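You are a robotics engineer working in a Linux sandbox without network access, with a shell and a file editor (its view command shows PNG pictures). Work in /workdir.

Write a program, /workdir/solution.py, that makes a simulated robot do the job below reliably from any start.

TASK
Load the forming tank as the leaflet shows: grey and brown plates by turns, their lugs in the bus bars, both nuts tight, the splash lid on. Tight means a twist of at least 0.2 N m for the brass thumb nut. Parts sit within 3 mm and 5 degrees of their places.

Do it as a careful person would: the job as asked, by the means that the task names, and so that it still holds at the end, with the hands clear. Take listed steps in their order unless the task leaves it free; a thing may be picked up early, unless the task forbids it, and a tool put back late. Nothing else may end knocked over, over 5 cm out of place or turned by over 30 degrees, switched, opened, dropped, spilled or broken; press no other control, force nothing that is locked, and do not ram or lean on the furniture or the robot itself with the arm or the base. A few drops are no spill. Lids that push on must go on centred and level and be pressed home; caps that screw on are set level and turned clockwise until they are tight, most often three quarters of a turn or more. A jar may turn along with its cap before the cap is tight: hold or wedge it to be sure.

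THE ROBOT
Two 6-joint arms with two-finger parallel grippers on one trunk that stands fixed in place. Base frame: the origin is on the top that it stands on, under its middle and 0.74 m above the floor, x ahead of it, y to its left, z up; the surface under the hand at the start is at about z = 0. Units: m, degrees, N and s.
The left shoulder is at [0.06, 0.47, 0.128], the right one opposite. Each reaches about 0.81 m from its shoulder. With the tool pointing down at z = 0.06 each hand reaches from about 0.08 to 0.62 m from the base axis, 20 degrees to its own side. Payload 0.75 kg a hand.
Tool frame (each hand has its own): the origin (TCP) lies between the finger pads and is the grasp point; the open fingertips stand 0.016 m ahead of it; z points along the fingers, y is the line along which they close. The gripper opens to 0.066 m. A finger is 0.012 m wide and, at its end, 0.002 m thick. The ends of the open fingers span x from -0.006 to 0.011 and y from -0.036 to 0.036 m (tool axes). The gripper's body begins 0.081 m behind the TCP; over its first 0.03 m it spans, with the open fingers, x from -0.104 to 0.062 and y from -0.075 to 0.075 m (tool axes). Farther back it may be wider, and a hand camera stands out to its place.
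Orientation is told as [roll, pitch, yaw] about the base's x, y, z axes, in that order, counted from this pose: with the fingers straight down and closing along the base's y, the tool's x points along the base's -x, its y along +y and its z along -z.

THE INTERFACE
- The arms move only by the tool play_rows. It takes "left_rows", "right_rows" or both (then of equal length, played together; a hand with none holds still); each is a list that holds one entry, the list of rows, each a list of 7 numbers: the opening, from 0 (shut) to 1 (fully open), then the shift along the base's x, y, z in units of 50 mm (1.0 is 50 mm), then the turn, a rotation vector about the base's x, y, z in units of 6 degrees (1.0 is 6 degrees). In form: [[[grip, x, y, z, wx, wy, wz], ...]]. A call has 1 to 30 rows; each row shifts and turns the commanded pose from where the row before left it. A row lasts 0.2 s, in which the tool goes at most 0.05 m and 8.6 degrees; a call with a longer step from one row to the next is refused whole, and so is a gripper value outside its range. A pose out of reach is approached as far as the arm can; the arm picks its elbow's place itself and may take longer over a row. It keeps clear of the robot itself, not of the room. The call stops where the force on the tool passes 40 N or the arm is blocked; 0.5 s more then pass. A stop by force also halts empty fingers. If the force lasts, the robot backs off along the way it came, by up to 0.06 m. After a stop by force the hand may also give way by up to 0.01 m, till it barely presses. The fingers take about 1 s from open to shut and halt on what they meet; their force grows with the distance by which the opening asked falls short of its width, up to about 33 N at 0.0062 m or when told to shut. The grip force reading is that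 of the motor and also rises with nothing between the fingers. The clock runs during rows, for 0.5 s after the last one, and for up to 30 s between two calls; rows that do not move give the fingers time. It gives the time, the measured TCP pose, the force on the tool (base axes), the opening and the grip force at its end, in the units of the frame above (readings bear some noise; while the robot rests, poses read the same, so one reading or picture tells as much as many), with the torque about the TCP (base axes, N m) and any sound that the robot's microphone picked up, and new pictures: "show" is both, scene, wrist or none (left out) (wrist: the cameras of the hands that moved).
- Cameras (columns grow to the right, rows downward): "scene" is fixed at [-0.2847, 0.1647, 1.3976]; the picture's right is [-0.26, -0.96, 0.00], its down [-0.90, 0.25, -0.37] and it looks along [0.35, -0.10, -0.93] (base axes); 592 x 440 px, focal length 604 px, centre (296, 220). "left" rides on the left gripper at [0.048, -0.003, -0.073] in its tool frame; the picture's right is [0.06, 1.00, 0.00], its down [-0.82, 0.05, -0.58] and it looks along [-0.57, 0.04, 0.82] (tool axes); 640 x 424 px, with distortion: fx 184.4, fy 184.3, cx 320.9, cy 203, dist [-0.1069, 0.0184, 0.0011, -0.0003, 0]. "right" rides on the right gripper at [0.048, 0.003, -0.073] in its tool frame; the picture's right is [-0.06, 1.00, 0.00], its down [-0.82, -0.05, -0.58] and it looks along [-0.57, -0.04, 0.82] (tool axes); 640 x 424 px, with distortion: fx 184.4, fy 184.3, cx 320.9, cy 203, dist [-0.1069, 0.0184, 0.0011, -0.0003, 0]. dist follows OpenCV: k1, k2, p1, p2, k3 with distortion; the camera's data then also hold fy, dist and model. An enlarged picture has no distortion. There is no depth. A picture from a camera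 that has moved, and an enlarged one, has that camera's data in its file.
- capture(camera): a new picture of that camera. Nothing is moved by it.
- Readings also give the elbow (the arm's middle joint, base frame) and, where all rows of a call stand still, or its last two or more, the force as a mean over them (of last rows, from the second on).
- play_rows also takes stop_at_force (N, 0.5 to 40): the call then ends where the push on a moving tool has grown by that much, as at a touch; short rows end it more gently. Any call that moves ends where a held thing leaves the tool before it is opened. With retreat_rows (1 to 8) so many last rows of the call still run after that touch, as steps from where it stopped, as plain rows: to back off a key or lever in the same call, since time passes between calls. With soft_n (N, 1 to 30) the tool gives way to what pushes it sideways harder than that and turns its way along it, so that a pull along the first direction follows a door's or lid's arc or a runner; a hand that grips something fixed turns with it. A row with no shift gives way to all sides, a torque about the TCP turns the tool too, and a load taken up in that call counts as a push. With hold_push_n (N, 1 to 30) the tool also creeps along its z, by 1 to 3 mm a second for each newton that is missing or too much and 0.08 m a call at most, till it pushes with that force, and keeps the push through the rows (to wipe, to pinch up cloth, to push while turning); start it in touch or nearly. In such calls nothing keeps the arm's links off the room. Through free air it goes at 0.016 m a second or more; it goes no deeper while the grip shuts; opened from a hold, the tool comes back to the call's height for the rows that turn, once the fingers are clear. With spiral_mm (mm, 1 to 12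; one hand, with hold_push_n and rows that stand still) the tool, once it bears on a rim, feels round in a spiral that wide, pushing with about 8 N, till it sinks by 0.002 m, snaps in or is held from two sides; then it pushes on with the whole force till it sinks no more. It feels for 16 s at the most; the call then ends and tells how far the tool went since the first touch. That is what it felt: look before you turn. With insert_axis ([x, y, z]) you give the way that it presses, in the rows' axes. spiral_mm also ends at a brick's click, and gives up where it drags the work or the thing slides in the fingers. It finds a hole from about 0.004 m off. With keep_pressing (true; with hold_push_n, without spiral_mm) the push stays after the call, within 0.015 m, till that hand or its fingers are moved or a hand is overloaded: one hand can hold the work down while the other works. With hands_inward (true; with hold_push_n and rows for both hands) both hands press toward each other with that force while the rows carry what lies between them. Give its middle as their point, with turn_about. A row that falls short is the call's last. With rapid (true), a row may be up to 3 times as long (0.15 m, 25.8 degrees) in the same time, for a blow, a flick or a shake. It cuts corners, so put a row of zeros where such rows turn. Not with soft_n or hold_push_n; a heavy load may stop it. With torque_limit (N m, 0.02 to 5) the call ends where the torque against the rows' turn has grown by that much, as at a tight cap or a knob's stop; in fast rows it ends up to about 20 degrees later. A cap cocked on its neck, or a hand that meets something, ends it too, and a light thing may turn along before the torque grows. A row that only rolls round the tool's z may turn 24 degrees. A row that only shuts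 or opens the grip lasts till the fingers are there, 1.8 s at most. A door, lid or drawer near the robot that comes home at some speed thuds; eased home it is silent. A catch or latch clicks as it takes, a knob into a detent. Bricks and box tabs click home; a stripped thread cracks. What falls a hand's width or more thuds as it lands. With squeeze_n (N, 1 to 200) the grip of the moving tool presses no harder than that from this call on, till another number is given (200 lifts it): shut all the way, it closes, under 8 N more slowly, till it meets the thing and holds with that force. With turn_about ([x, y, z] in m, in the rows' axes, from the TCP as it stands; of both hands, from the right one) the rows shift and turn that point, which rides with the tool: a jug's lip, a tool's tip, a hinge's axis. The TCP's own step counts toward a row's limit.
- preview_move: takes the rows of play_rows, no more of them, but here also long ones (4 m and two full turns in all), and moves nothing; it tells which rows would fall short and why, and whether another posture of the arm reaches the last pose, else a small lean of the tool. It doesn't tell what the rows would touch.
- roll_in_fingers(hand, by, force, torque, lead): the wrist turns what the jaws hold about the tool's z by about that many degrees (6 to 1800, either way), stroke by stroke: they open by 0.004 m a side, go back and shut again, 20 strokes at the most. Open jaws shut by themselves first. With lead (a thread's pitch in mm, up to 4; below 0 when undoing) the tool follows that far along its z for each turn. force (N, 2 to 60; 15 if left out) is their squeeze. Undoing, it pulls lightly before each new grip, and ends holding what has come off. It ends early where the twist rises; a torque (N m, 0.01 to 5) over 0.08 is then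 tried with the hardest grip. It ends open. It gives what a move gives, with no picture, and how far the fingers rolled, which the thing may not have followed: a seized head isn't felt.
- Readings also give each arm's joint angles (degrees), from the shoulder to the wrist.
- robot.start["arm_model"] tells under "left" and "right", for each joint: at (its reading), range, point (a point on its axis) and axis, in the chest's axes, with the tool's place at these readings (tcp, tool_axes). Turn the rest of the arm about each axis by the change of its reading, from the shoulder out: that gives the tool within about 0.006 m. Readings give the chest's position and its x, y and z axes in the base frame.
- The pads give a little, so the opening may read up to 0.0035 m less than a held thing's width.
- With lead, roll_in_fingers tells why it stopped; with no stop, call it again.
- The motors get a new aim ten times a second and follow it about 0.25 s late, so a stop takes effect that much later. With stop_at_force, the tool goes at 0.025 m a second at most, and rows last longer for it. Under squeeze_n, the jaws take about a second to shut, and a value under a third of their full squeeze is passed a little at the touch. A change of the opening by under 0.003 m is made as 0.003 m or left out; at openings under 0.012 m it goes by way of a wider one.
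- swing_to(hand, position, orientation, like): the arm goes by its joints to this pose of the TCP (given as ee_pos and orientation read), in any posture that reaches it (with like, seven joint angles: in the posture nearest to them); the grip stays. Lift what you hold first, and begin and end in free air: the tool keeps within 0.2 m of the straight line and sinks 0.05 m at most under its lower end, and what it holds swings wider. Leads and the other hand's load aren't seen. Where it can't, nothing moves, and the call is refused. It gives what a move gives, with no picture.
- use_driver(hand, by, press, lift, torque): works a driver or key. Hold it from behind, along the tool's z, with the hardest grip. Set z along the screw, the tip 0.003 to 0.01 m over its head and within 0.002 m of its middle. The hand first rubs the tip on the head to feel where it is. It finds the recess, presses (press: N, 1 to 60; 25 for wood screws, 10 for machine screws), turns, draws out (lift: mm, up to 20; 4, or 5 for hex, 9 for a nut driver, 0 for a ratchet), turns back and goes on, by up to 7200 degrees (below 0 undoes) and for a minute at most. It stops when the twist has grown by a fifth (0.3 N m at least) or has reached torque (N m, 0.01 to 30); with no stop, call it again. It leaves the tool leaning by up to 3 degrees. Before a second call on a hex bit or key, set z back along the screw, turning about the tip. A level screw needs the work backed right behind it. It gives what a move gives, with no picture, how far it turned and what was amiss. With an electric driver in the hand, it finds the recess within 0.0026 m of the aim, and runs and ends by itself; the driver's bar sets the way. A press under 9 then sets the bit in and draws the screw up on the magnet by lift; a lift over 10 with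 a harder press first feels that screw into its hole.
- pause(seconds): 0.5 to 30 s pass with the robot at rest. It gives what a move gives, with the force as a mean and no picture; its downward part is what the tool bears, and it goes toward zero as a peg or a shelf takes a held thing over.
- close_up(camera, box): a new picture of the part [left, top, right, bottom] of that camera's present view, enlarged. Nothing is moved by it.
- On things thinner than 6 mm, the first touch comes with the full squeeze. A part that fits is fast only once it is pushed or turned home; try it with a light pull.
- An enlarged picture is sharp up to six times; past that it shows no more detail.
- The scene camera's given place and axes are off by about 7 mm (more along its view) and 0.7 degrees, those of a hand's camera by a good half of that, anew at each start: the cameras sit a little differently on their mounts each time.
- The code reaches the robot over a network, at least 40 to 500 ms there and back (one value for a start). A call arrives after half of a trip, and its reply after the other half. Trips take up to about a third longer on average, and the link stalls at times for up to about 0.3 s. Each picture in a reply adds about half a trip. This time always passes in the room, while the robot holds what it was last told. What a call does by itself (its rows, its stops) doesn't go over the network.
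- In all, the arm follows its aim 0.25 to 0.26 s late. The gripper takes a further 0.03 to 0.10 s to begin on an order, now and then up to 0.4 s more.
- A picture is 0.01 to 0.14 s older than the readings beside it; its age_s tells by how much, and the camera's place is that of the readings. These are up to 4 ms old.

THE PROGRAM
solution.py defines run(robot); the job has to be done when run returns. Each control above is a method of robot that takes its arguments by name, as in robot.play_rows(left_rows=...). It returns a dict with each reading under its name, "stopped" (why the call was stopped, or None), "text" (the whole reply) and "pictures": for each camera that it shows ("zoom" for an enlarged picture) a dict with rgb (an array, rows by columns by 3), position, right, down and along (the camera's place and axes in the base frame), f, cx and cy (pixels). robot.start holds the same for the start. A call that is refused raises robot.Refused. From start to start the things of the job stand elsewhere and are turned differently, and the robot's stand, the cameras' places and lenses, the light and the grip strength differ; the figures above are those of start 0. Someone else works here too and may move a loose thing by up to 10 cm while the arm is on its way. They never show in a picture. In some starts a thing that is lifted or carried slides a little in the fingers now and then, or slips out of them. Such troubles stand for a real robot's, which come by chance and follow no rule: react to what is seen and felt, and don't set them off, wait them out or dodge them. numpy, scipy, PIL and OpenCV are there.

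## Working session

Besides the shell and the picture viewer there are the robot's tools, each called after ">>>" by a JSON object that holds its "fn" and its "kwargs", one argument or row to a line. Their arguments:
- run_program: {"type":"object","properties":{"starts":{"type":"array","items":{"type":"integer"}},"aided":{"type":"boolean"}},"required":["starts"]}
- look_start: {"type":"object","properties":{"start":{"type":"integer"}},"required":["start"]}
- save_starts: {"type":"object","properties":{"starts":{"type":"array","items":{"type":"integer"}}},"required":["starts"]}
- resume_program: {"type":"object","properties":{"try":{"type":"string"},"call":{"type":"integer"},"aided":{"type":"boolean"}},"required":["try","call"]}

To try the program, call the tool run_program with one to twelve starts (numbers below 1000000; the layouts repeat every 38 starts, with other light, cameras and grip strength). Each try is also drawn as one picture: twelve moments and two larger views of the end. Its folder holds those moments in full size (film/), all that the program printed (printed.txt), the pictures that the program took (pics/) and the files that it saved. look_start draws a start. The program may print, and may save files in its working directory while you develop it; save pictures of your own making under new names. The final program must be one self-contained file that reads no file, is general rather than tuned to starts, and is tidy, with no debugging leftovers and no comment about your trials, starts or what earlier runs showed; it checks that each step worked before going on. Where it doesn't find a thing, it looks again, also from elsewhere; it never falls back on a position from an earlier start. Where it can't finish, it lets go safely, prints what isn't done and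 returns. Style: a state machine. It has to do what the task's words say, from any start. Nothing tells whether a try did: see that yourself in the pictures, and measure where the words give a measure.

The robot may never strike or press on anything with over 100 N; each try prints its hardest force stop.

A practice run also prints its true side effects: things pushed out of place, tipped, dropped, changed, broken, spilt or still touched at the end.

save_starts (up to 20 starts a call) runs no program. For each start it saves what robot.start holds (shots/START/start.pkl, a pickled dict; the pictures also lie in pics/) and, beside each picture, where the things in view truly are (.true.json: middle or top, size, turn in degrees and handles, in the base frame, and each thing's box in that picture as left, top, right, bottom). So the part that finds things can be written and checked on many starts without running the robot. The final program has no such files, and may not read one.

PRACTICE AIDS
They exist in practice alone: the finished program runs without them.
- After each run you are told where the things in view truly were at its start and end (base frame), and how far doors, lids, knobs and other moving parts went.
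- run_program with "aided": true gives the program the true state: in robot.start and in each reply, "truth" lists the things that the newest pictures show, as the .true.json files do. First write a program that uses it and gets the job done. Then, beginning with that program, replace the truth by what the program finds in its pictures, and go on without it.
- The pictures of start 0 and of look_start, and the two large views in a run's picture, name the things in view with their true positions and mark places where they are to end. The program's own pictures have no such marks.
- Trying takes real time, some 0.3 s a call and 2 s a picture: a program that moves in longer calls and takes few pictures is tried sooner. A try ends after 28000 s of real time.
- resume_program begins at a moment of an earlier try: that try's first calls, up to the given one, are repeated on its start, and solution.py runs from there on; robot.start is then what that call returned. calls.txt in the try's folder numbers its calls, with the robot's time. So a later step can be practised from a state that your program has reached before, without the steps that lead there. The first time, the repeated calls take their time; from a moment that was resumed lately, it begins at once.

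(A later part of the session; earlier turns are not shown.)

```bash
cd /workdir; ls; wc -l p1.py p2.py p3.py dev.py; ls runs | tail -30; cat build.sh
```

```text
__pycache__
arm.pkl
b1.py
b10.py
b2.py
b3.py
b4.py
b5.py
b6.py
b7.py
b8.py
b9.py
ba1.py
base.py
bias.py
build.sh
c1.py
c2.py
c3.py
c4.py
c5.py
cal2.py
calib.py
cloud.py
col.py
dev.py
e1.py
e2.py
e3.py
ed.py
ev1.py
ev2.py
f1.py
f2.py
f3.py
f4.py
ft.py
k1.py
k2.py
k3.py
kin.py
lg.py
main.py
mkspot.py
ml.py
models.py
mont.py
mounts.pkl
mv.py
old
ow.py
p1.py
p1_c5.py
p1_c6.py
p2.py
p2_c4.py
p2_c5.py
p2_c6.py
p2_c7.py
p3.py
p3_c4.py
p3_c5.py
p3_c6.py
p3_c7.py
pics
pl.py
pv.py
pv2.py
rg.py
rp
rpl.py
rpm.sh
runs
shots
sl.py
sl2.py
solution.py
spot.pkl
st.py
start0
survey.py
t1.py
t2.py
tconf.py
tl.py
tspot.py
v
v1.py
views.pkl
vis.py
  352 p1.py
  345 p2.py
  825 p3.py
   83 dev.py
 1605 total
023_start39
023_start43
023_start47
023_start48
023_start51
023_start52
023_start54
023_start56
023_start58
023_start61
023_start68
023_start74
024_start54
025_start51
026_start56
027_start39
027_start43
027_start44
027_start47
027_start48
027_start51
027_start53
027_start54
027_start56
027_start59
027_start60
027_start62
028_start40
028_start59
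029_start40
#!/bin/bash
cd /workdir; cat p1.py p2.py p3.py > main.py; cp main.py solution.py
[ "$1" = final ] && sed -i '/  #D$/d' solution.py
if [ "$1" != final ]; then
 echo -e "\nimport sys; sys.path.insert(0,'/workdir'); import dev\nBODY=None" >> solution.py
 [ -n "$1" ] && cat "$1" >> solution.py
 echo "run=dev.wrap(globals(),BODY)" >> solution.py
fi
python3 -c "import ast;ast.parse(open('solution.py').read())"
```

```bash
cd /workdir; cat p3.py
```

```text
# ---------------------------------------------------------------- the parts and their places

THREAD_PITCH, STROKE, TIGHT = 1.25 * MM, 280, .35
FOOT_RADIUS, SIGHT = .125, .35
PATIENCE = 8
TRIAL_SHIFTS = np.array([(0, 0), (0, 0), (0, 1.5), (0, -1.5), (1.2, 0), (-1.2, 0), (0, 3), (0, -3)]) * MM
LOOKOUTS = (-.16, .22, -90), (0, .42, -90), (-.1, .05, -90), (.1, .35, -20), (0, .29, -90), (.1, .48, 0), (-.1, .3, 0)


class Trouble(Exception):
    """A step did not work."""


class Place:
    """Where a part goes: its pose there, and the heights at which it has to pass a narrow opening."""

    def __init__(self, name, colour, T, mouths):
        self.name, self.colour, self.T, self.mouths = name, colour, T, mouths
        self.done = False


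def leaflet_places():
    """In the leaflet's order. Slots count from the left; grey lugs go to the blue side, brown ones to the red."""
    places = [Place(f'{colour} plate in slot {slot}', colour, pose((0, (5 - slot) * SLOT_PITCH, TANK_FLOOR), turn(yaw)),
                    [TANK_RIM])
              for colour, yaw, slots in (('grey', 0, (9, 7, 5, 3, 1)), ('brown', 180, (2, 4, 6, 8))) for slot in slots]
    sides = ('blue', 1), ('red', -1)
    places += [Place(f'{colour} bar', colour, pose((s * POST_X, 0, PEDESTAL_TOP), turn(90)), [STUD_TOP])
               for colour, s in sides]
    places += [Place(f'nut on the {colour} bar', 'brass', pose((s * POST_X, s * POST_Y, BAR_TOP)), [STUD_TOP])
               for colour, s in sides]
    return places + [Place('splash lid', 'green', pose((0, 0, LID_SEAT), turn(90)), [NUT_TOP, BLOCK_TOP])]


class Part:
    """A part has the pose T while it rests (None if that is not known), and in_hand while an arm holds it.

    Each kind is pinched across its own y axis. It gives, in mm: its thickness there, the fingers' opening to
    take it and to let it go, and how closely it has to be lined up along the tank's x and y.
    """
    turns, hover, rest = (0, 180), 5 * MM, 0

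    def __init__(self, colour, shape, T=None):
        self.colour, self.shape, self.T = colour, shape, T
        self.name = f'{colour} {type(self).__name__.lower()}'
        self.holder = self.in_hand = self.last = None
        self.loose, self.seated = True, False

    def pose(self):
        return self.holder.tool @ self.in_hand if self.holder else self.T

    def forget(self):
        """Give up where the part is, so that it will be looked for."""
        self.last = self.pose()
        self.holder, self.T, self.loose, self.seated = None, None, True, False

    def bounds(self, margin):
        points = self.shape.edges[:, 0]
        return box(*np.c_[points.min(0) - margin, points.max(0) + margin].ravel())

    def face(self):
        """Points spread over the plain, coloured side that shows best."""
        return np.linspace((-.47 * self.length, 0, self.top), (.47 * self.length, 0, self.top), 40) * MM

    def cover(self, views, T):
        """How much of that side would have the part's colour in the views, were it at pose T."""
        tints = np.vstack([view.colours(apply(T, self.face())) for view in views])
        return has_colour(tints, self.colour).sum() / max(len(tints), 10)

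    def facing(self, T):
        """Of the part's poses that look alike, the one that is turned most nearly as pose T is."""
        period = 360 / len(self.turns)
        return self.T @ pose(R=turn(period * round(angles(self.T[:3, :3].T @ T[:3, :3])[0] / period)))

    def goal(self, place, yaw):
        return place.T

    def carrying_height(self):
        return ABOVE_ALL

    def fills(self, arm, excess=2.5):
        """Whether an arm's fingers stand as far apart as this part would hold them."""
        return max(.7, self.thickness - 4.5) < arm.width / MM < self.thickness + excess


class Plate(Part):
    thickness, taking, leaving, within, askew = 3, 14, 8, (1, 1.6), 1.2
    play, turns = (2, 1, 2.5, 1.2, 2.5, 1), (0,)

    def face(self):
        return np.mgrid[-32:33:8, 0:1, 8:73:4].reshape(3, -1).T * MM

    def carrying_height(self):
        return LUG_TOP + 10 * MM if in_tank(self.T) else ABOVE_ALL

    def grips(self, arm):
        """(cost, the hand's yaw and tilt, the pinch's offset from the goal in mm) for each way to hold it."""
        clear_of_lug = (0, 5, 10) if self.colour == 'grey' else (0, 8, 16)
        return [(.3 * tilt + .1 * ahead + (height - 68), 0, tilt, (ahead + 3, 0, height))
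                for tilt in (0, 10, 20, 28, 36) for ahead in clear_of_lug for height in (68, 73)]


class Bar(Part):
    thickness, taking, leaving, within, askew = 16, 40, 28, (.8, .8), .6
    play, length, width, top = (3, 1, 2.5, .3, 2, .7), 206, 16, 16

    def grips(self, arm):
        return [(.2 * tilt + .3 * aside, -90 * arm.side, tilt, (0, arm.side * aside, 8 + tilt / 12))
                for tilt in (0, 10, 20, 28) for aside in (0, 20, 40)]


class Nut(Part):
    thickness, taking, leaving, within, askew = 25, 44, 36, (.8, .8), 1.5
    play, length, width, top = (2, 1, 2, .5, 1.5, .1), 26, 26, 13
    turns = range(0, 360, 30)
    rest = 7.5 * MM

    def face(self):
        return post(0, 0, [(9, 15)], 24) * MM

    def goal(self, place, yaw):
        return place.T @ pose(R=turn(yaw))

    def grips(self, arm):
        return [(.5 * tilt + .05 * abs(swing), swing - 60 * arm.side, tilt, (0, 0, 9.5 + tilt / 14))
                for tilt in (0, 15, 25, 33, 40) for swing in (0, -30, 30)]


class Lid(Part):
    thickness, taking, leaving, within, askew = 12, 32, 20, (1, .8), 1
    play, length, width, top = (3, 1, 2.5, .7, 2, .7), 162, 33, 4
    hover = 8 * MM

    def grips(self, arm):
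        return [(.2 * tilt + .5 * (height - 26), -90 * arm.side, tilt, (0, 0, height))
                for tilt in (0, 10, 20, 28) for height in (26, 31, 35)]


class Move:
    """An arm takes a part to its goal at a place. grasp is the tool's pose on the part, once that is turned by spin."""

    def __init__(self, cost, arm, part, place, goal, grasp, spin):
        self.cost, self.arm, self.part, self.place = cost, arm, part, place
        self.goal, self.grasp, self.spin = goal, grasp, spin
        self.opening, self.pick, self.trials, self.retries = part.taking, None, 0, 0


# ---------------------------------------------------------------- the job

class Job:
    def __init__(self, robot):
        self.robot = robot
        self.calibration = Calibration()
        self.arms = [Arm(robot, name, self.calibration) for name in ('left', 'right')]
        self.parts = [Bar('blue', BAR), Bar('red', BAR), Lid('green', LID), Nut('brass', NUT), Nut('brass', NUT)]
        self.parts += [Plate(colour, PLATE_BODY, T) for colour in RACKS for T in rack_slots(colour)]
        self.uncounted = list(RACKS)
        self.places = leaflet_places()
        self.leaflet = self.move = None
        self.failed_picks, self.troubles = [], []

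    # ------------------------------------------------------------ seeing

    def other(self, arm):
        return self.arms[arm is self.arms[0]]

    def scenery(self, without=None, loose=True):
        resting = [p for p in self.parts
                   if p.T is not None and not p.holder and p is not without and (loose or not p.loose)]
        return sum((p.shape.at(p.T) for p in resting), FIXTURES)

    def body(self):
        return ROBOT.at(inv(self.calibration.station()))

    def hands(self):
        return sum((hand_shape(arm.width).at(arm.tool).grown(1 * MM) for arm in self.arms), Shape())

    def look(self, arm, points=None, without=None):
        """Take a picture, and correct the hand's pose by the fixtures in it."""
        view = arm.view(points)
        view.hands = self.hands()
        unsure = [p for p in self.parts if p.holder or p.loose and p.T is not None]
        view.screen = sum((p.shape.at(p.pose()).grown((1.5 if p.holder else 4) * MM) for p in unsure), view.hands)
        pivot, scenery = pose(arm.tool[:3, 3]), self.scenery(without, loose=False)
        doubt = self.calibration.doubt(arm.side, arm.q) + (1, 1, 1.5, .3, .3, .3)
        fit = Fit([view], scenery, pivot, doubt, inv(pivot))
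        if fit.score < .5 and fit.count > 200:
            afresh = Fit([view], scenery, pivot, (8, 8, 8, 2, 2, 2), inv(pivot), search=8000)
            if afresh.score > max(.5, fit.score + .07) and afresh.count > 200:
                print('The hand is found afresh', arm.name, round(fit.score, 2), round(afresh.score, 2), (afresh.x / UNIT).round(1))  #D
                self.calibration.forget(arm.side)
                fit = afresh
        if fit.score > .4:
            arm.found_at(inv(fit.T) @ arm.tool, fit.spread)
            view.T = arm.tool @ arm.mount
        return view

    def measure(self, part, views, sigma, about=(0, 0, 0), T=None):
        for view in views:
            view.screen = self.scenery(part) + view.hands
        T = part.pose() if T is None else T
        return Fit(views, part.shape, T @ pose(about), sigma, inv(pose(about)))

    def spot(self, colour, view, whole=True):
        """Note where the view shows loose parts of a colour nearby (whole ones only, or halves too), and return them."""
        parts = [p for p in self.parts if p.colour == colour and p.loose and not p.holder]
        view.screen, fits = FIXTURES + view.hands + self.body(), []
        for part in parts[:1]:
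            for T, length, width, bare in Plan(view, part.top * MM).blobs(colour):
                missing = part.length - length / MM
                sized = -25 < missing < (15 if whole else .55 * part.length) and width / MM < part.width + 25
                if sized and bare > .4 and np.linalg.norm(gap(T, view.T)[:2]) < SIGHT:
                    ends = np.linspace(-missing / 2, missing / 2, max(1, int(missing / 12) + 1)) * (missing > 12)
                    fits.append(max((Fit([view], part.shape, T @ pose((x * MM, 0, 0)), (6, 4, 3, .7, .7, 2.5))
                                     for x in ends), key=lambda f: f.score + part.cover([view], f.T)))
        seen = []
        for fit in sorted((f for f in fits if f.score > .5), key=lambda f: -f.score)[:len(parts)]:
            part = min((p for p in parts if p not in seen),
                       key=lambda p: .04 if p.T is None else np.linalg.norm(gap(p.T, fit.T)[:2]))
            part.T = fit.T
            seen.append(part)
        return seen

    def confirm(self, part, arm):
        """Refine a loose part's pose from the hand above it, or lose it if it does not lie there any more."""
        for _ in range(3):
            view, before = self.look(arm), part.T
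            fits = [self.measure(part, [view], (5, 4, 2, .7, .7, 2.5), T=before @ pose((x * part.length * MM, 0, 0)))
                    for x in (0, -.15, .15, -.3, .3)]
            view.screen += self.body()
            fit = max(fits, key=lambda f: f.score + part.cover([view], f.T) / 2 + .04 * (f is fits[0]))
            part.T, moved = fit.T, np.linalg.norm(gap(fit.T, before)[:2])
            print('confirm', np.round([f.score for f in fits], 2), np.round([part.cover([view], f.T) for f in fits], 2), (gap(fit.T, before) / UNIT).round(1))  #D
            if fit.score < .5 or part.cover([view], fit.T) < .45 or moved > 20 * MM:
                break
            if moved < 4 * MM:
                return
        self.lose(part, 'is gone from where it lay')

    def watch(self, part, region, arms=None):
        """Measure with the hands' cameras how a part sits in the fingers, and return how well it was seen."""
        arm = part.holder
        self.feel(part)
        views = [self.look(a, region) for a in arms or (arm, self.other(arm))]
        about, T = apply(inv(part.in_hand), PINCH), arm.tool @ pinched(part.in_hand)
        fit = self.measure(part, views, part.play, about, T)
        for k in (3.5, 10):
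            if k < 5 or fit.score < .6:
                slid = self.measure(part, views, np.multiply(part.play, (k, 1, k / 1.5, 1, min(k, 6), 1)), about, T)
                if slid.score > fit.score + .04:
                    print('SLID', k, round(fit.score, 2), round(slid.score, 2), (slid.x / UNIT).round(1))  #D
                    fit = slid
        if fit.score < .35:
            raise Trouble(f'the {part.name} is not seen in the hand')
        part.in_hand = inv(arm.tool) @ fit.T
        return fit.score

    def lug_evidence(self, plate, views):
        """Above zero if the views show a plate's lug on its +x side, below zero if on the other."""
        evidence = 0
        for view in views:
            view.screen = self.scenery(plate) + view.hands
            T = Fit([view], PLATE_BODY, plate.T, (.7, 1.5, .5, 1.5, .5, .7)).T
            here, there = [Fit([view], LUG, T @ pose(R=turn(yaw)), (.4, .8, .4, .3, .2, .2), search=100) for yaw in (0, 180)]
            evidence += here.score - there.score
        return evidence

    def survey(self, part):
        """Both hands' views of a part that rests in the tank."""
        region = apply(part.T, part.bounds(25 * MM))
        return [self.look(arm, region, without=part) for arm in self.arms]

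    def orient(self, plate, views):
        """Turn a plate, so far known by its outline alone, to the side where the views show its lug."""
        evidence = self.lug_evidence(plate, views)
        print(plate.colour, round(evidence, 2))  #D
        plate.T, plate.shape = plate.T @ pose(R=turn(180 * (evidence < 0))), PLATE

    def landings(self, plate):
        """(pose, sigma) for the ways in which a plate can come to rest below the spot where it was last known."""
        slots = [(p.T, TANK_RIM) for p in self.places if p.colour in RACKS]
        slots += [(T, RACK_RIM) for colour in RACKS for T in rack_slots(colour)]
        others = [p.T for p in self.parts if isinstance(p, Plate) and p.T is not None]
        for T, rim in slots:
            away = [np.linalg.norm(gap(T, other)[:2]) for other in (plate.last, *others)]
            if away[0] < 45 * MM and min(away[1:]) > SLOT_PITCH / 2:
                yield T, (.7, 1, .5, 2, .5, .7)
                for way in (1, -1):
                    for pitch, depth in ((11, 20), (13, 9), (20, 13)):
                        yield at_height(T, rim - depth * MM) @ pose(R=turn(0, way * pitch)), (3, 1, 4, 2, 4, 1)
                    for lean in (18, 33) * (rim == RACK_RIM):
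                        yield at_height(T, rim) @ pose(R=turn(0, 0, way * lean)), (4, 8, 1, 7, 1, 4)

    # ------------------------------------------------------------ planning

    def next_place(self):
        return next((p for p in self.places if not p.done), None)

    def occupant(self, place):
        return next((p for p in self.parts if p.colour == place.colour and p.T is not None
                     and np.linalg.norm(gap(p.T, place.T)[:2]) < SLOT_PITCH / 2), None)

    def lookouts(self, part):
        """(arm, pose) from which to look for a loose part: above the spot where it was last known, then all round."""
        arms = self.arms[::1 if part.colour == 'blue' else -1]
        found = [(arm, hand_pose((x, arm.side * y, .22), arm.side * yaw)) for arm in arms for x, y, yaw in LOOKOUTS]
< truncated lines 309-506 >
...m.side * y, .2), -90 * arm.side))
            view = self.look(arm)
            for loose in 'blue', 'red', 'green', 'brass':
                self.spot(loose, view)
            views.append(self.look(arm, apply(RACKS[colour][0], box(-50, 50, -90, 90, 0, 115) * MM)))
        plates = [p for p in self.parts if p.colour == colour]
        for plate in plates:
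            plate.T = self.measure(plate, views, (.7, 1, .5, 2, .5, .7)).T
        for plate in plates:
            self.orient(plate, views)
        for plate in plates:
            score = self.measure(plate, views, (.7, 1, .5, 1, .5, .7)).score
            print('count', round(score, 2), round(plate.cover(views, plate.T), 2))  #D
            plate.loose = False
            if score < .45 or plate.cover(views, plate.T) < .5:
                plate.forget()
        self.uncounted.remove(colour)
        return self.choose

    def find_plate(self):
        """Look round the spot where a plate was last known, and find how it rests now."""
        plate, views = next(p for p in self.parts if isinstance(p, Plate) and p.T is None), []
        region = apply(at_height(pose(plate.last[:3, 3]), 0), box(-70, 70, -90, 90, 0, 130) * MM)
        aside = (0, -.04, .03)[self.setbacks() % 3]
        for arm in self.arms:
            y = arm.side * plate.last[1, 3]
            for behind in (.11, .05) * bool(y > -.1):
                self.stand_by(self.other(arm))
                self.stand_by(arm, hand_pose((aside, arm.side * (np.clip(y, .17, .33) + behind), .2), -90 * arm.side))
                views.append(self.look(arm, region))
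        plate.shape = PLATE_BODY
        fits = [self.measure(plate, views, sigma, T=T) for T, sigma in self.landings(plate)]
        fits = [f for f in fits if f.score > .45 and plate.cover(views, f.T) > .5]
        for f in sorted(fits, key=lambda f: -f.score)[:4]: print('  landing', round(f.score, 2), round(plate.cover(views, f.T), 2), (f.T[:3, 3] / MM).round(), angles(f.T[:3, :3]).round())  #D
        if not fits:
            raise Trouble(f'the {plate.name} is not found')
        plate.T, plate.loose = max(fits, key=lambda f: f.score + plate.cover(views, f.T) / 2).T, False
        self.orient(plate, views)
        plate.seated = any(p.colour == plate.colour and is_home(plate.T, p.T) for p in self.places)
        return self.choose

    def choose(self):
        """Decide what to do next, and with which arm and grip."""
        place = self.next_place()
        if place is None:
            return self.finish
        if self.uncounted:
            return self.count_plates
        if any(isinstance(p, Plate) and p.T is None for p in self.parts):
            return self.find_plate
        there = self.occupant(place)
        if there and there.seated:
            place.done = not isinstance(there, Nut)
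            return self.choose if place.done else self.tighten
        taken = [self.occupant(p) for p in self.places if p.done]
        parts = [p for p in self.parts if p.colour == place.colour and p not in taken and p.T is not None]
        if not parts:
            return self.search
        parts = [there] if there else parts
        moves = [m for m in (self.plan(p, place) for p in parts) if m]
        moves = moves or [m for m in (self.plan_relay(p, place) for p in parts[:2]) if m]
        if not moves:
            parts[self.setbacks() % len(parts)].forget()
            raise Trouble(f'no grip leads to the {place.name}')
        self.move = m = min(moves, key=lambda m: m.cost)
        print('MOVE', m.arm.name, m.part.name, '->', m.place.name, round(m.cost, 1), angles((m.goal @ m.grasp)[:3, :3] @ DOWN).round(), m.spin, m.opening)  #D
        return self.approach

    def search(self):
        """Look over the table from one lookout after another for the part that is due, and last at its place."""
        place = self.next_place()
        part = next(p for p in self.parts if p.colour == place.colour and p.T is None)
        lookouts = self.lookouts(part)
        for whole in True, False:
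            for arm, T in lookouts[:4] if whole else lookouts:
                self.stand_by(self.other(arm))
                self.stand_by(arm, T)
                if self.spot(part.colour, self.look(arm), whole):
                    return self.choose
        for arm in self.arms:
            self.stand_by(arm)
        part.T = shifted(place.T, z=part.rest)
        fit = self.measure(part, self.survey(part), (2, 2, 8, 2, 3, 2))
        if fit.score < .65:
            self.lose(part, 'is not found')
        part.T, part.loose, part.seated = fit.T, False, is_home(fit.T, part.T)
        return self.choose

    def approach(self):
        """Bring the hand over the part, and look at it once more on the way down."""
        arm, part, grasp = self.move.arm, self.move.part, self.move.grasp
        self.stand_by(self.other(arm))
        expected = part.T @ pose(R=turn(self.move.spin))
        arm.opening = max(self.move.opening, 40 * part.loose) * MM
        self.travel(arm, raised(expected, 100 if part.loose else 48) @ grasp)
        if part.loose:
            self.confirm(part, arm)
            self.drive(arm, raised(part.facing(expected), 48) @ grasp)
            self.confirm(part, arm)
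        else:
            view = self.look(arm, apply(part.T, part.bounds(0) + box(-10, 10, -70, 70, 0, 0) * MM))
            fit = self.measure(part, [view], (.7, 1, .5, 1.5, .5, .7))
            if fit.score > .5:
                part.T = fit.T
        part.T = part.facing(expected)
        return self.take

    def take(self):
        arm, part, grasp = self.move.arm, self.move.part, self.move.grasp
        pinch = apply(grasp, PINCH)
        level = pose(apply(part.T, pinch), turn(angles(part.T[:3, :3])[0])) @ pose(-pinch)
        taken = part.T if part.T[2, 2] < .996 else level
        pick = self.move.pick = taken @ grasp
        arm.opening = self.move.opening * MM
        self.failed_picks.append((arm, pick))
        arm.settle(raised(taken, 22) @ grasp, (2, 2, 6), PINCH, 2)
        if not (arm.go(raised(taken, 2) @ grasp, step=.012) and arm.tool[2, 3] < pick[2, 3] + 9 * MM):
            raise Trouble(f'the fingers do not get down to the {part.name}')
        arm.settle(pick, (1.5, 1.5, 1.8), PINCH, 1.5, push=8)
        arm.grip(0, squeeze_n=200)
        print('grip', arm.width, (gap(arm.tool, pick) / UNIT).round(1), arm.force)  #D
        part.in_hand, part.holder, part.seated = pinched(inv(arm.tool) @ part.T), arm, False
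        if not part.fills(arm):
            self.lose(part, 'was missed by the fingers')
        self.failed_picks.pop()
        self.draw_out(part)
        return self.lift

    def lift(self):
        """Draw the part straight up, and see how it sits in the fingers."""
        arm, part = self.move.arm, self.move.part
        free = at_height(part.pose(), part.carrying_height() if in_tank(part.T) else 50 * MM)
        if part.pose()[2, 3] < free[2, 3] and not arm.go(free @ inv(part.in_hand), step=.015, touching=True):
            self.feel(part)
            raise Trouble(f'the {part.name} does not come up')
        self.rise(arm, part.carrying_height())
        score = self.watch(part, apply(part.pose(), part.bounds(30 * MM)), [arm] * part.loose)
        slide = gap(inv(part.in_hand), self.move.grasp) / UNIT
        print('lifted', round(score, 2), slide.round(1))  #D
        if part.loose and (score < .42 or abs(slide[3:]).max() > 20):
            self.move.retries += 1
            raise Trouble(f'the {part.name} sits badly in the fingers')
        return self.carry

    def carry(self):
        arm, part, place = self.move.arm, self.move.part, self.move.place
        way = [T @ inv(part.in_hand) for T in self.way_in(part, place, self.move.goal, arm)]
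        self.travel(arm, *way, height=part.carrying_height())
        return self.insert

    def insert(self):
        part, goal = self.move.part, self.move.goal
        if isinstance(part, (Bar, Lid)):
            watcher = self.other(self.move.arm)
            self.stand_by(watcher, hand_pose((goal[0, 3] + .03, watcher.side * .22, .24)))
        for mouth in self.move.place.mouths:
            self.enter(self.move, mouth)
        if isinstance(part, Plate):
            self.lower(part, goal, goal[2, 3] + self.headroom(part, goal, inv(part.in_hand), part.leaving) - 1 * MM)
        self.feel(part)
        return self.release

    def release(self):
        arm, part = self.move.arm, self.move.part
        arm.grip(part.leaving * MM)
        part.holder, part.T, part.loose = None, shifted(self.move.goal, z=part.rest), False
        arm.go(shifted(arm.tool, z=40 * MM), step=.015, touching=True)
        arm.opening = FULL_OPENING
        self.travel(arm, shifted(arm.tool, z=10 * MM))
        return self.check

    def check(self):
        part = self.move.part
        views = self.survey(part)
        fit = self.measure(part, views, (1, 1, 4, 1, 2, 1))
        print('CHECK', np.round(fit.scores, 2), (gap(fit.T, part.T) / UNIT).round(1))  #D
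        if isinstance(part, Plate): print('lug', round(self.lug_evidence(part, views), 2), round(part.cover(views, fit.T), 2))  #D
        if fit.score < .4 or isinstance(part, Plate) and self.lug_evidence(part, views) < -.3:
            self.lose(part, 'is not seen at its place')
        part.seated = is_home(fit.T, part.T)
        if not part.seated:
            part.T = fit.T
            raise Trouble(f'the {part.name} has not gone home')
        return self.choose

    def tighten(self):
        """Run the nut down its stud in strokes of the wrist, then twist it tight with the full grip."""
        place = self.next_place()
        nut, arm = self.occupant(place), self.arms[bool(place.T[1, 3] < 0)]
        self.stand_by(self.other(arm))
        yaw = STROKE / 2 - arm.side * arm.joints(hand_pose(place.T[:3, 3]))[0]

        def grasp():
            return hand_pose((*place.T[:2, 3], max(nut.T[2, 3], BAR_TOP) + 22 * MM), yaw)

        def pinch(force):
            if not arm.settle(grasp(), (1.2, 1.2, 2), PINCH, 1.5) and abs(gap(arm.tool, grasp())[:3]).max() > 4 * MM:
                raise Trouble('the fingers do not get round the nut')
            arm.grip(0, squeeze_n=force)
            if not nut.fills(arm):
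                raise Trouble('the fingers miss the nut')

        def height():
            fit = self.measure(nut, self.survey(nut), (.5, .5, 3, 1, 1, .1))
            print('nut', np.round(fit.scores, 2), (gap(fit.T, place.T) / UNIT).round(1))  #D
            if fit.score < .35:
                raise Trouble('the nut is not seen on its stud')
            nut.T = at_height(place.T, fit.T[2, 3])
            return nut.T[2, 3] - place.T[2, 3]

        arm.opening = nut.leaving * MM
        self.travel(arm, shifted(grasp(), z=20 * MM))
        height()
        for stroke in range(16):
            pinch(10)
            free = arm.roll(STROKE, torque_limit=.1)
            print('stroke', free, arm.width, arm.torque, arm.q[5])  #D
            arm.grip(nut.leaving * MM, squeeze_n=200)
            arm.go(at_height(arm.tool, grasp()[2, 3] + 5 * MM))
            arm.roll(-STROKE / 2 + arm.side * arm.q[5])
            nut.T = shifted(nut.T, z=-free * THREAD_PITCH * STROKE / 360)
            if (not free or stroke % 3 == 2) and height() < 1.5 * MM and not free:
                break
        else:
            raise Trouble('the nut does not run down')
        pinch(200)
        for _ in range(25):
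            arm.roll(3)
            print('twist', arm.width, arm.torque, arm.q[5])  #D
            place.done = abs(arm.torque) >= TIGHT
            if place.done:
                break
        arm.grip(nut.leaving * MM)
        arm.go(shifted(arm.tool, z=30 * MM), step=.015, touching=True)
        if not place.done:
            raise Trouble('the nut does not get tight')
        return self.choose

    def recover(self):
        """After a trouble, try again with a part that is still held; otherwise get the hands clear and plan anew."""
        move, tired = self.move, self.setbacks() >= PATIENCE
        if move and move.part.holder:
            self.feel(move.part)
            move.retries += 1
            return self.put_back if tired or move.part.loose and move.retries > 1 else self.lift
        if not self.leaflet:
            return None if tired else self.find_tank
        for arm in self.arms[::move.arm.side if move else 1]:
            if move and arm.opening < move.part.leaving * MM:
                arm.grip(move.part.leaving * MM)
            self.stand_by(arm)
        return None if tired else self.choose

    def put_back(self):
        """Set the held part down as it was taken."""
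        arm, part = self.move.arm, self.move.part
        lift = (self.move.place.mouths[0] if in_tank(part.T) else RACK_RIM) + 5 * MM - part.T[2, 3]
        self.travel(arm, shifted(self.move.pick, z=lift))
        arm.settle(shifted(self.move.pick, z=lift), (.8, .8, 3), part.in_hand[:3, 3])
        arm.go(self.move.pick, step=.007, touching=True)
        arm.grip(self.move.opening * MM)
        part.holder = None
        if part.loose:
            part.forget()
        return self.recover

    def finish(self):
        for arm in self.arms:
            self.stand_by(arm)

    # ------------------------------------------------------------ troubles

    @staticmethod
    def lose(part, why):
        part.forget()
        raise Trouble(f'the {part.name} {why}')

    def feel(self, part):
        if not part.fills(part.holder, excess=20):
            self.lose(part, 'has slipped from the fingers')

    def setbacks(self):
        return self.troubles.count(self.next_place())

    def run(self, state=None):
        state = state or self.find_tank
        while state:
            try:
                state = state()
            except (Trouble, self.robot.Refused) as trouble:
                print('Trouble:', trouble)
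                self.troubles.append(self.next_place())
                state = self.recover if self.setbacks() < PATIENCE + 3 else None
        left = [place.name for place in self.places if not place.done]
        print('Not done: ' + ', '.join(left) if left else 'The tank is loaded.')


def is_home(T, goal):
    miss = abs(gap(T, goal) / UNIT)
    return miss[:3].max() < 2.8 and miss[3:].max() < 2.5


def rack_slots(colour):
    rack, slots = RACKS[colour]
    return [rack @ pose((0, (k - (slots - 1) / 2) * RACK_PITCH, RACK_FLOOR)) for k in range(slots)]


def in_tank(T):
    return abs(T[0, 3]) < .05 and abs(T[1, 3]) < .11


def pinched(in_hand):
    """A part's pose in the hand once the fingers have drawn it flat into their middle."""
    normal = in_hand[:3, 1] * np.sign(in_hand[1, 1])
    T = pose(PINCH) @ twist(np.r_[0, 0, 0, np.degrees(np.cross(normal, (0, 1, 0)))]) @ pose(-PINCH) @ in_hand
    return shifted(T, y=-T[1, 3])


def run(robot):
    Job(robot).run()
```

```bash
cd /workdir; sed -n 305,510p p3.py
```

```text
    def lookouts(self, part):
        """(arm, pose) from which to look for a loose part: above the spot where it was last known, then all round."""
        arms = self.arms[::1 if part.colour == 'blue' else -1]
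        found = [(arm, hand_pose((x, arm.side * y, .22), arm.side * yaw)) for arm in arms for x, y, yaw in LOOKOUTS]
        if part.last is not None:
            arm = self.arms[bool(part.last[1, 3] < 0)]
            spots = np.linspace(part.last[:2, 3], (0, arm.side * .29), 3, endpoint=False)
            found = [(arm, hand_pose((x, y, .22), -90 * arm.side)) for x, y in spots] + found
        return [(arm, T) for arm, T in found if arm.reaches(T) and self.crowding(HAND, [T]) < 5]

    def crowding(self, load, poses):
        """A cost that grows as the hand and its load come near the leaflet or the robot's body."""
        walls = self.leaflet + self.body()
        return sum(max(0, 30 - walls.distance(load.at(T)) / MM) ** 2 / 20 for T in poses)

    def pick_cost(self, arm, pick, lifted):
        strain = max(0, 50 - arm.joints(lifted)[2]) * .3 + max(0, abs(arm.joints(pick)[5]) - 60) * .02
        failures = sum(by is arm and np.abs(gap(T, pick) / UNIT).max() < 12 for by, T in self.failed_picks)
        return strain + self.crowding(HAND, [pick]) + 15 * failures

    def headroom(self, part, T, grasp, opening):
        """How far above its pose T the part must stay for the hand to keep clear of the things around."""
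        around, hand = self.scenery(part), hand_shape(opening * MM, camera=True)
        for lift in np.arange(0, 40, 2) * MM:
            if hand.at(shifted(T @ grasp, z=lift)).distance(around) > 1.5 * MM:
                break
        return lift

    @staticmethod
    def way_in(part, place, goal, arm):
        """The part's poses from the clear air down to the place's first opening."""
        near = at_height(goal, place.mouths[0] + 10 * MM)
        if not isinstance(part, Plate):
            return [at_height(near, ABOVE_ALL), near]
        over = at_height(near, LUG_TOP + 10 * MM)
        gate = shifted(over, y=arm.side * 66 * MM - over[1, 3], z=ABOVE_ALL - over[2, 3])
        return [over, near] if in_tank(part.T) else [gate, over, near]

    def plan(self, part, place, arms=None):
        """The best Move that takes the part from where it rests to the place, or None."""
        moves = []
        for arm in arms or self.arms:
            for cost, yaw, tilt, offset in part.grips(arm):
                goal, hand = part.goal(place, yaw), hand_pose((0, 0, 0), yaw, -tilt)
                grasp = inv(goal) @ shifted(hand, *(goal[:3, 3] + np.array(offset) * MM - apply(hand, PINCH)))
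                way = [T @ grasp for T in self.way_in(part, place, goal, arm)]
                if not arm.reaches(goal @ grasp, *way):
                    continue
                strain = max(0, 50 - arm.joints(way[-1])[2]) * .3
                for spin in part.turns:
                    T = part.T @ pose(R=turn(spin))
                    pick, lifted = T @ grasp, at_height(T, part.carrying_height()) @ grasp
                    if arm.reaches(pick, lifted):
                        total = cost + strain + self.pick_cost(arm, pick, lifted)
                        moves.append(Move(total, arm, part, place, goal, grasp, spin))
        best = None
        for move in sorted(moves, key=lambda m: m.cost):
            if best and move.cost >= best.cost:
                break
            for move.opening in [part.taking] * (not in_tank(part.T)) + [part.leaving + 2]:
                taking = self.headroom(part, part.T @ pose(R=turn(move.spin)), move.grasp, move.opening)
                if not taking:
                    break
                move.cost += 2
            leaving = self.headroom(part, move.goal, move.grasp, part.leaving)
            squeeze = (3 * taking + (.4 if isinstance(part, Plate) else 3) * leaving) / MM
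            move.cost += squeeze
            if squeeze < 30 and leaving < 20 * MM and move.cost < (best.cost if best else 120):
                best = move
        return best

    def plan_relay(self, part, place):
        """A Move to a free slot from which the other arm can take the plate on."""
        options, start = [], part.T
        for via in self.places:
            if via.colour == place.colour and via is not place and not self.occupant(via):
                first = self.plan(part, via)
                part.T = via.T
                second = first and self.plan(part, place, [self.other(first.arm)])
                part.T = start
                if second:
                    options.append((first.cost + second.cost, first))
        return min(options, key=lambda o: o[0])[1] if options else None

    # ------------------------------------------------------------ moving

    def load(self, arm):
        return sum((p.shape.at(p.in_hand) for p in self.parts if p.holder is arm), HAND)

    def clear(self, arm, T, height):
        """A pose of the hand, raised till it and its load are above a height."""
        return shifted(T, z=max(0, height - apply(T, self.load(arm).edges[:, 0])[:, 2].min()))

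    def drive(self, arm, *poses):
        way = [T for T, before in zip(poses, (arm.tool, *poses)) if np.abs(gap(T, before) / UNIT).max() > 3]
        if way and not arm.go(*way):
            for part in self.parts:
                if part.holder is arm:
                    self.feel(part)
            raise Trouble(f'the {arm.name} arm was stopped on its way')

    def rise(self, arm, height=ABOVE_ALL):
        for _ in range(2):
            self.drive(arm, self.clear(arm, arm.tool, height))

    def travel(self, arm, *poses, height=ABOVE_ALL):
        """Rise clear of everything, cross to above the first pose and go on through the poses."""
        self.rise(arm, height)
        cross, open_air = self.clear(arm, poses[0], height), ((-.04, arm.side * .2), (.03, arm.side * .32))
        detours = [[]] + [[pose((*xy, T[2, 3]), T[:3, :3]) for T in (arm.tool, cross)] for xy in open_air]
        detour = min(detours, key=lambda via: 5 * len(via) + self.crowding(
            self.load(arm), [self.calibration.tool(arm.side, q) for q in arm.way([*via, cross], .04)]))
        if detour: print('detour', detour[0][:3, 3])  #D
        self.drive(arm, *detour, cross, *poses)

    def stand_by(self, arm, post=None):
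        post = hand_pose((0, arm.side * .29, .2), -90 * arm.side) if post is None else post
        if np.abs(gap(arm.tool, post) / UNIT).max() > 20:
            self.travel(arm, post)
        if arm.opening < FULL_OPENING:
            arm.grip(FULL_OPENING)

    def line_up(self, part, goal):
        """Bring the held part to a pose by sight."""
        arm, within = part.holder, np.array([*part.within, 3])
        region = apply(goal, part.bounds(25 * MM))
        for attempt in range(7):
            before = part.in_hand
            self.watch(part, region)
            part.in_hand = nudged(before, gap(part.in_hand, before) / (1 + (attempt > 1)))
            miss = gap(part.pose(), goal) / UNIT
            print('miss', miss.round(1))  #D
            leeway = 1 + max(0, attempt - 3) / 4
            if (abs(miss[:3]) < leeway * within).all() and abs(miss[3:]).max() < leeway * part.askew:
                return
            arm.settle(goal @ inv(part.in_hand), within * .7, part.in_hand[:3, 3], part.askew * .7, tries=7)
        raise Trouble(f'the {part.name} cannot be lined up')

    @staticmethod
    def lower(part, goal, z):
        part.holder.go(at_height(goal, z) @ inv(part.in_hand), step=.007, touching=True)
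        print('lower', round(z / MM), (gap(part.pose(), at_height(goal, z)) / UNIT).round(1), part.holder.force)  #D

    def enter(self, move, mouth):
        """Pass the held part through a narrow opening, and see that it went in. Later trials aim a little aside."""
        part = move.part
        for _ in range(4):
            goal = shifted(move.goal, *TRIAL_SHIFTS[move.trials % len(TRIAL_SHIFTS)])
            self.line_up(part, at_height(goal, mouth + part.hover))
            self.lower(part, goal, mouth - 11 * MM)
            self.watch(part, apply(part.pose(), part.bounds(25 * MM)))
            miss = gap(part.pose(), at_height(move.goal, mouth)) / UNIT
            depth = mouth - apply(part.pose(), part.bounds(0)[::2])[:, 2].max()
            print('entered', miss.round(1), round(-depth / MM, 1))  #D
            if depth > min(4.5 * MM, (mouth - goal[2, 3] - part.rest) / 2) and abs(miss[:2]).max() < 4:
                return
            move.trials += 1
            move.arm.go(shifted(move.arm.tool, z=mouth + part.hover - part.pose()[2, 3]), step=.01)
        raise Trouble(f'the {part.name} does not go in')

    def draw_out(self, part):
        """Slide a part from under the overhanging foot of an arm."""
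        points = apply(part.T, part.shape.edges[:, 0])[:, :2]
        for foot in apply(inv(self.calibration.station()), [(.06, .47, 0), (.06, -.47, 0)])[:, :2]:
            nearest = min(points - foot, key=np.linalg.norm)
            reach = np.linalg.norm(nearest)
            if reach < FOOT_RADIUS:
                part.T = shifted(part.T, *nearest * (FOOT_RADIUS / reach - 1), 2 * MM)
                part.holder.go(part.T @ inv(part.in_hand), step=.01, touching=True)

    # ------------------------------------------------------------ states: each returns the next one

    def find_tank(self):
        """Find the tank and the leaflet, and with them how far off each arm's readings are."""
        x, y = ((.29, .15), (.24, .12), (.33, .22))[self.setbacks() % 3]
        for arm in self.arms:
            arm.go(at_height(arm.tool, .3), inv(self.calibration.station()) @ hand_pose((x, arm.side * y, .3)))
        views = [arm.view() for arm in self.arms]
        for arm, view in zip(self.arms, views):
            view.T = arm.tool @ arm.mount
            arm.table = view.table = table_tint(view)
            arm.mount = inv(Fit([view], finger_edges(arm.width), arm.tool, (3.5, 3.5, 3.5, .3, .3, .3)).T) @ view.T
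            view.T, view.screen = arm.tool @ arm.mount, self.hands()
            tank, top = Plan(view, PEDESTAL_TOP).tank(), pose((0, 0, PEDESTAL_TOP))
            fit = Fit([view], self.scenery(), tank @ top, (6, 10, 15, 4, 4, 3), inv(top), search=30000)
            if fit.score < .5:
                raise Trouble(f'the {arm.name} hand does not see the tank')
            arm.found_at(inv(fit.T) @ arm.tool, fit.spread)
            view.T = arm.tool @ arm.mount
            view.screen = FIXTURES + hand_shape(arm.width).at(arm.tool).grown(2 * MM)
        fit = Fit(views, LEAFLET, pose((.25, 0, 0), turn(90)), (80, 40, 2, .5, .5, 10), search=20000)
        print('leaflet', np.round(fit.scores, 2), (fit.T[:3, 3] / MM).round(), angles(fit.T[:3, :3]).round())  #D
        self.leaflet = LEAFLET.at(fit.T).grown(5 * MM) if fit.score > .3 else Shape()
        return self.choose

    def count_plates(self):
        """See that each slot of a rack holds a plate, and which way its lug stands."""
        colour, views = self.uncounted[0], []
        arm = self.arms[colour == 'brown']
        self.stand_by(self.other(arm))
        for y in (.36, .29):
            self.travel(arm, hand_pose((0, arm.side * y, .2), -90 * arm.side))
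            view = self.look(arm)
            for loose in 'blue', 'red', 'green', 'brass':
                self.spot(loose, view)
            views.append(self.look(arm, apply(RACKS[colour][0], box(-50, 50, -90, 90, 0, 115) * MM)))
```

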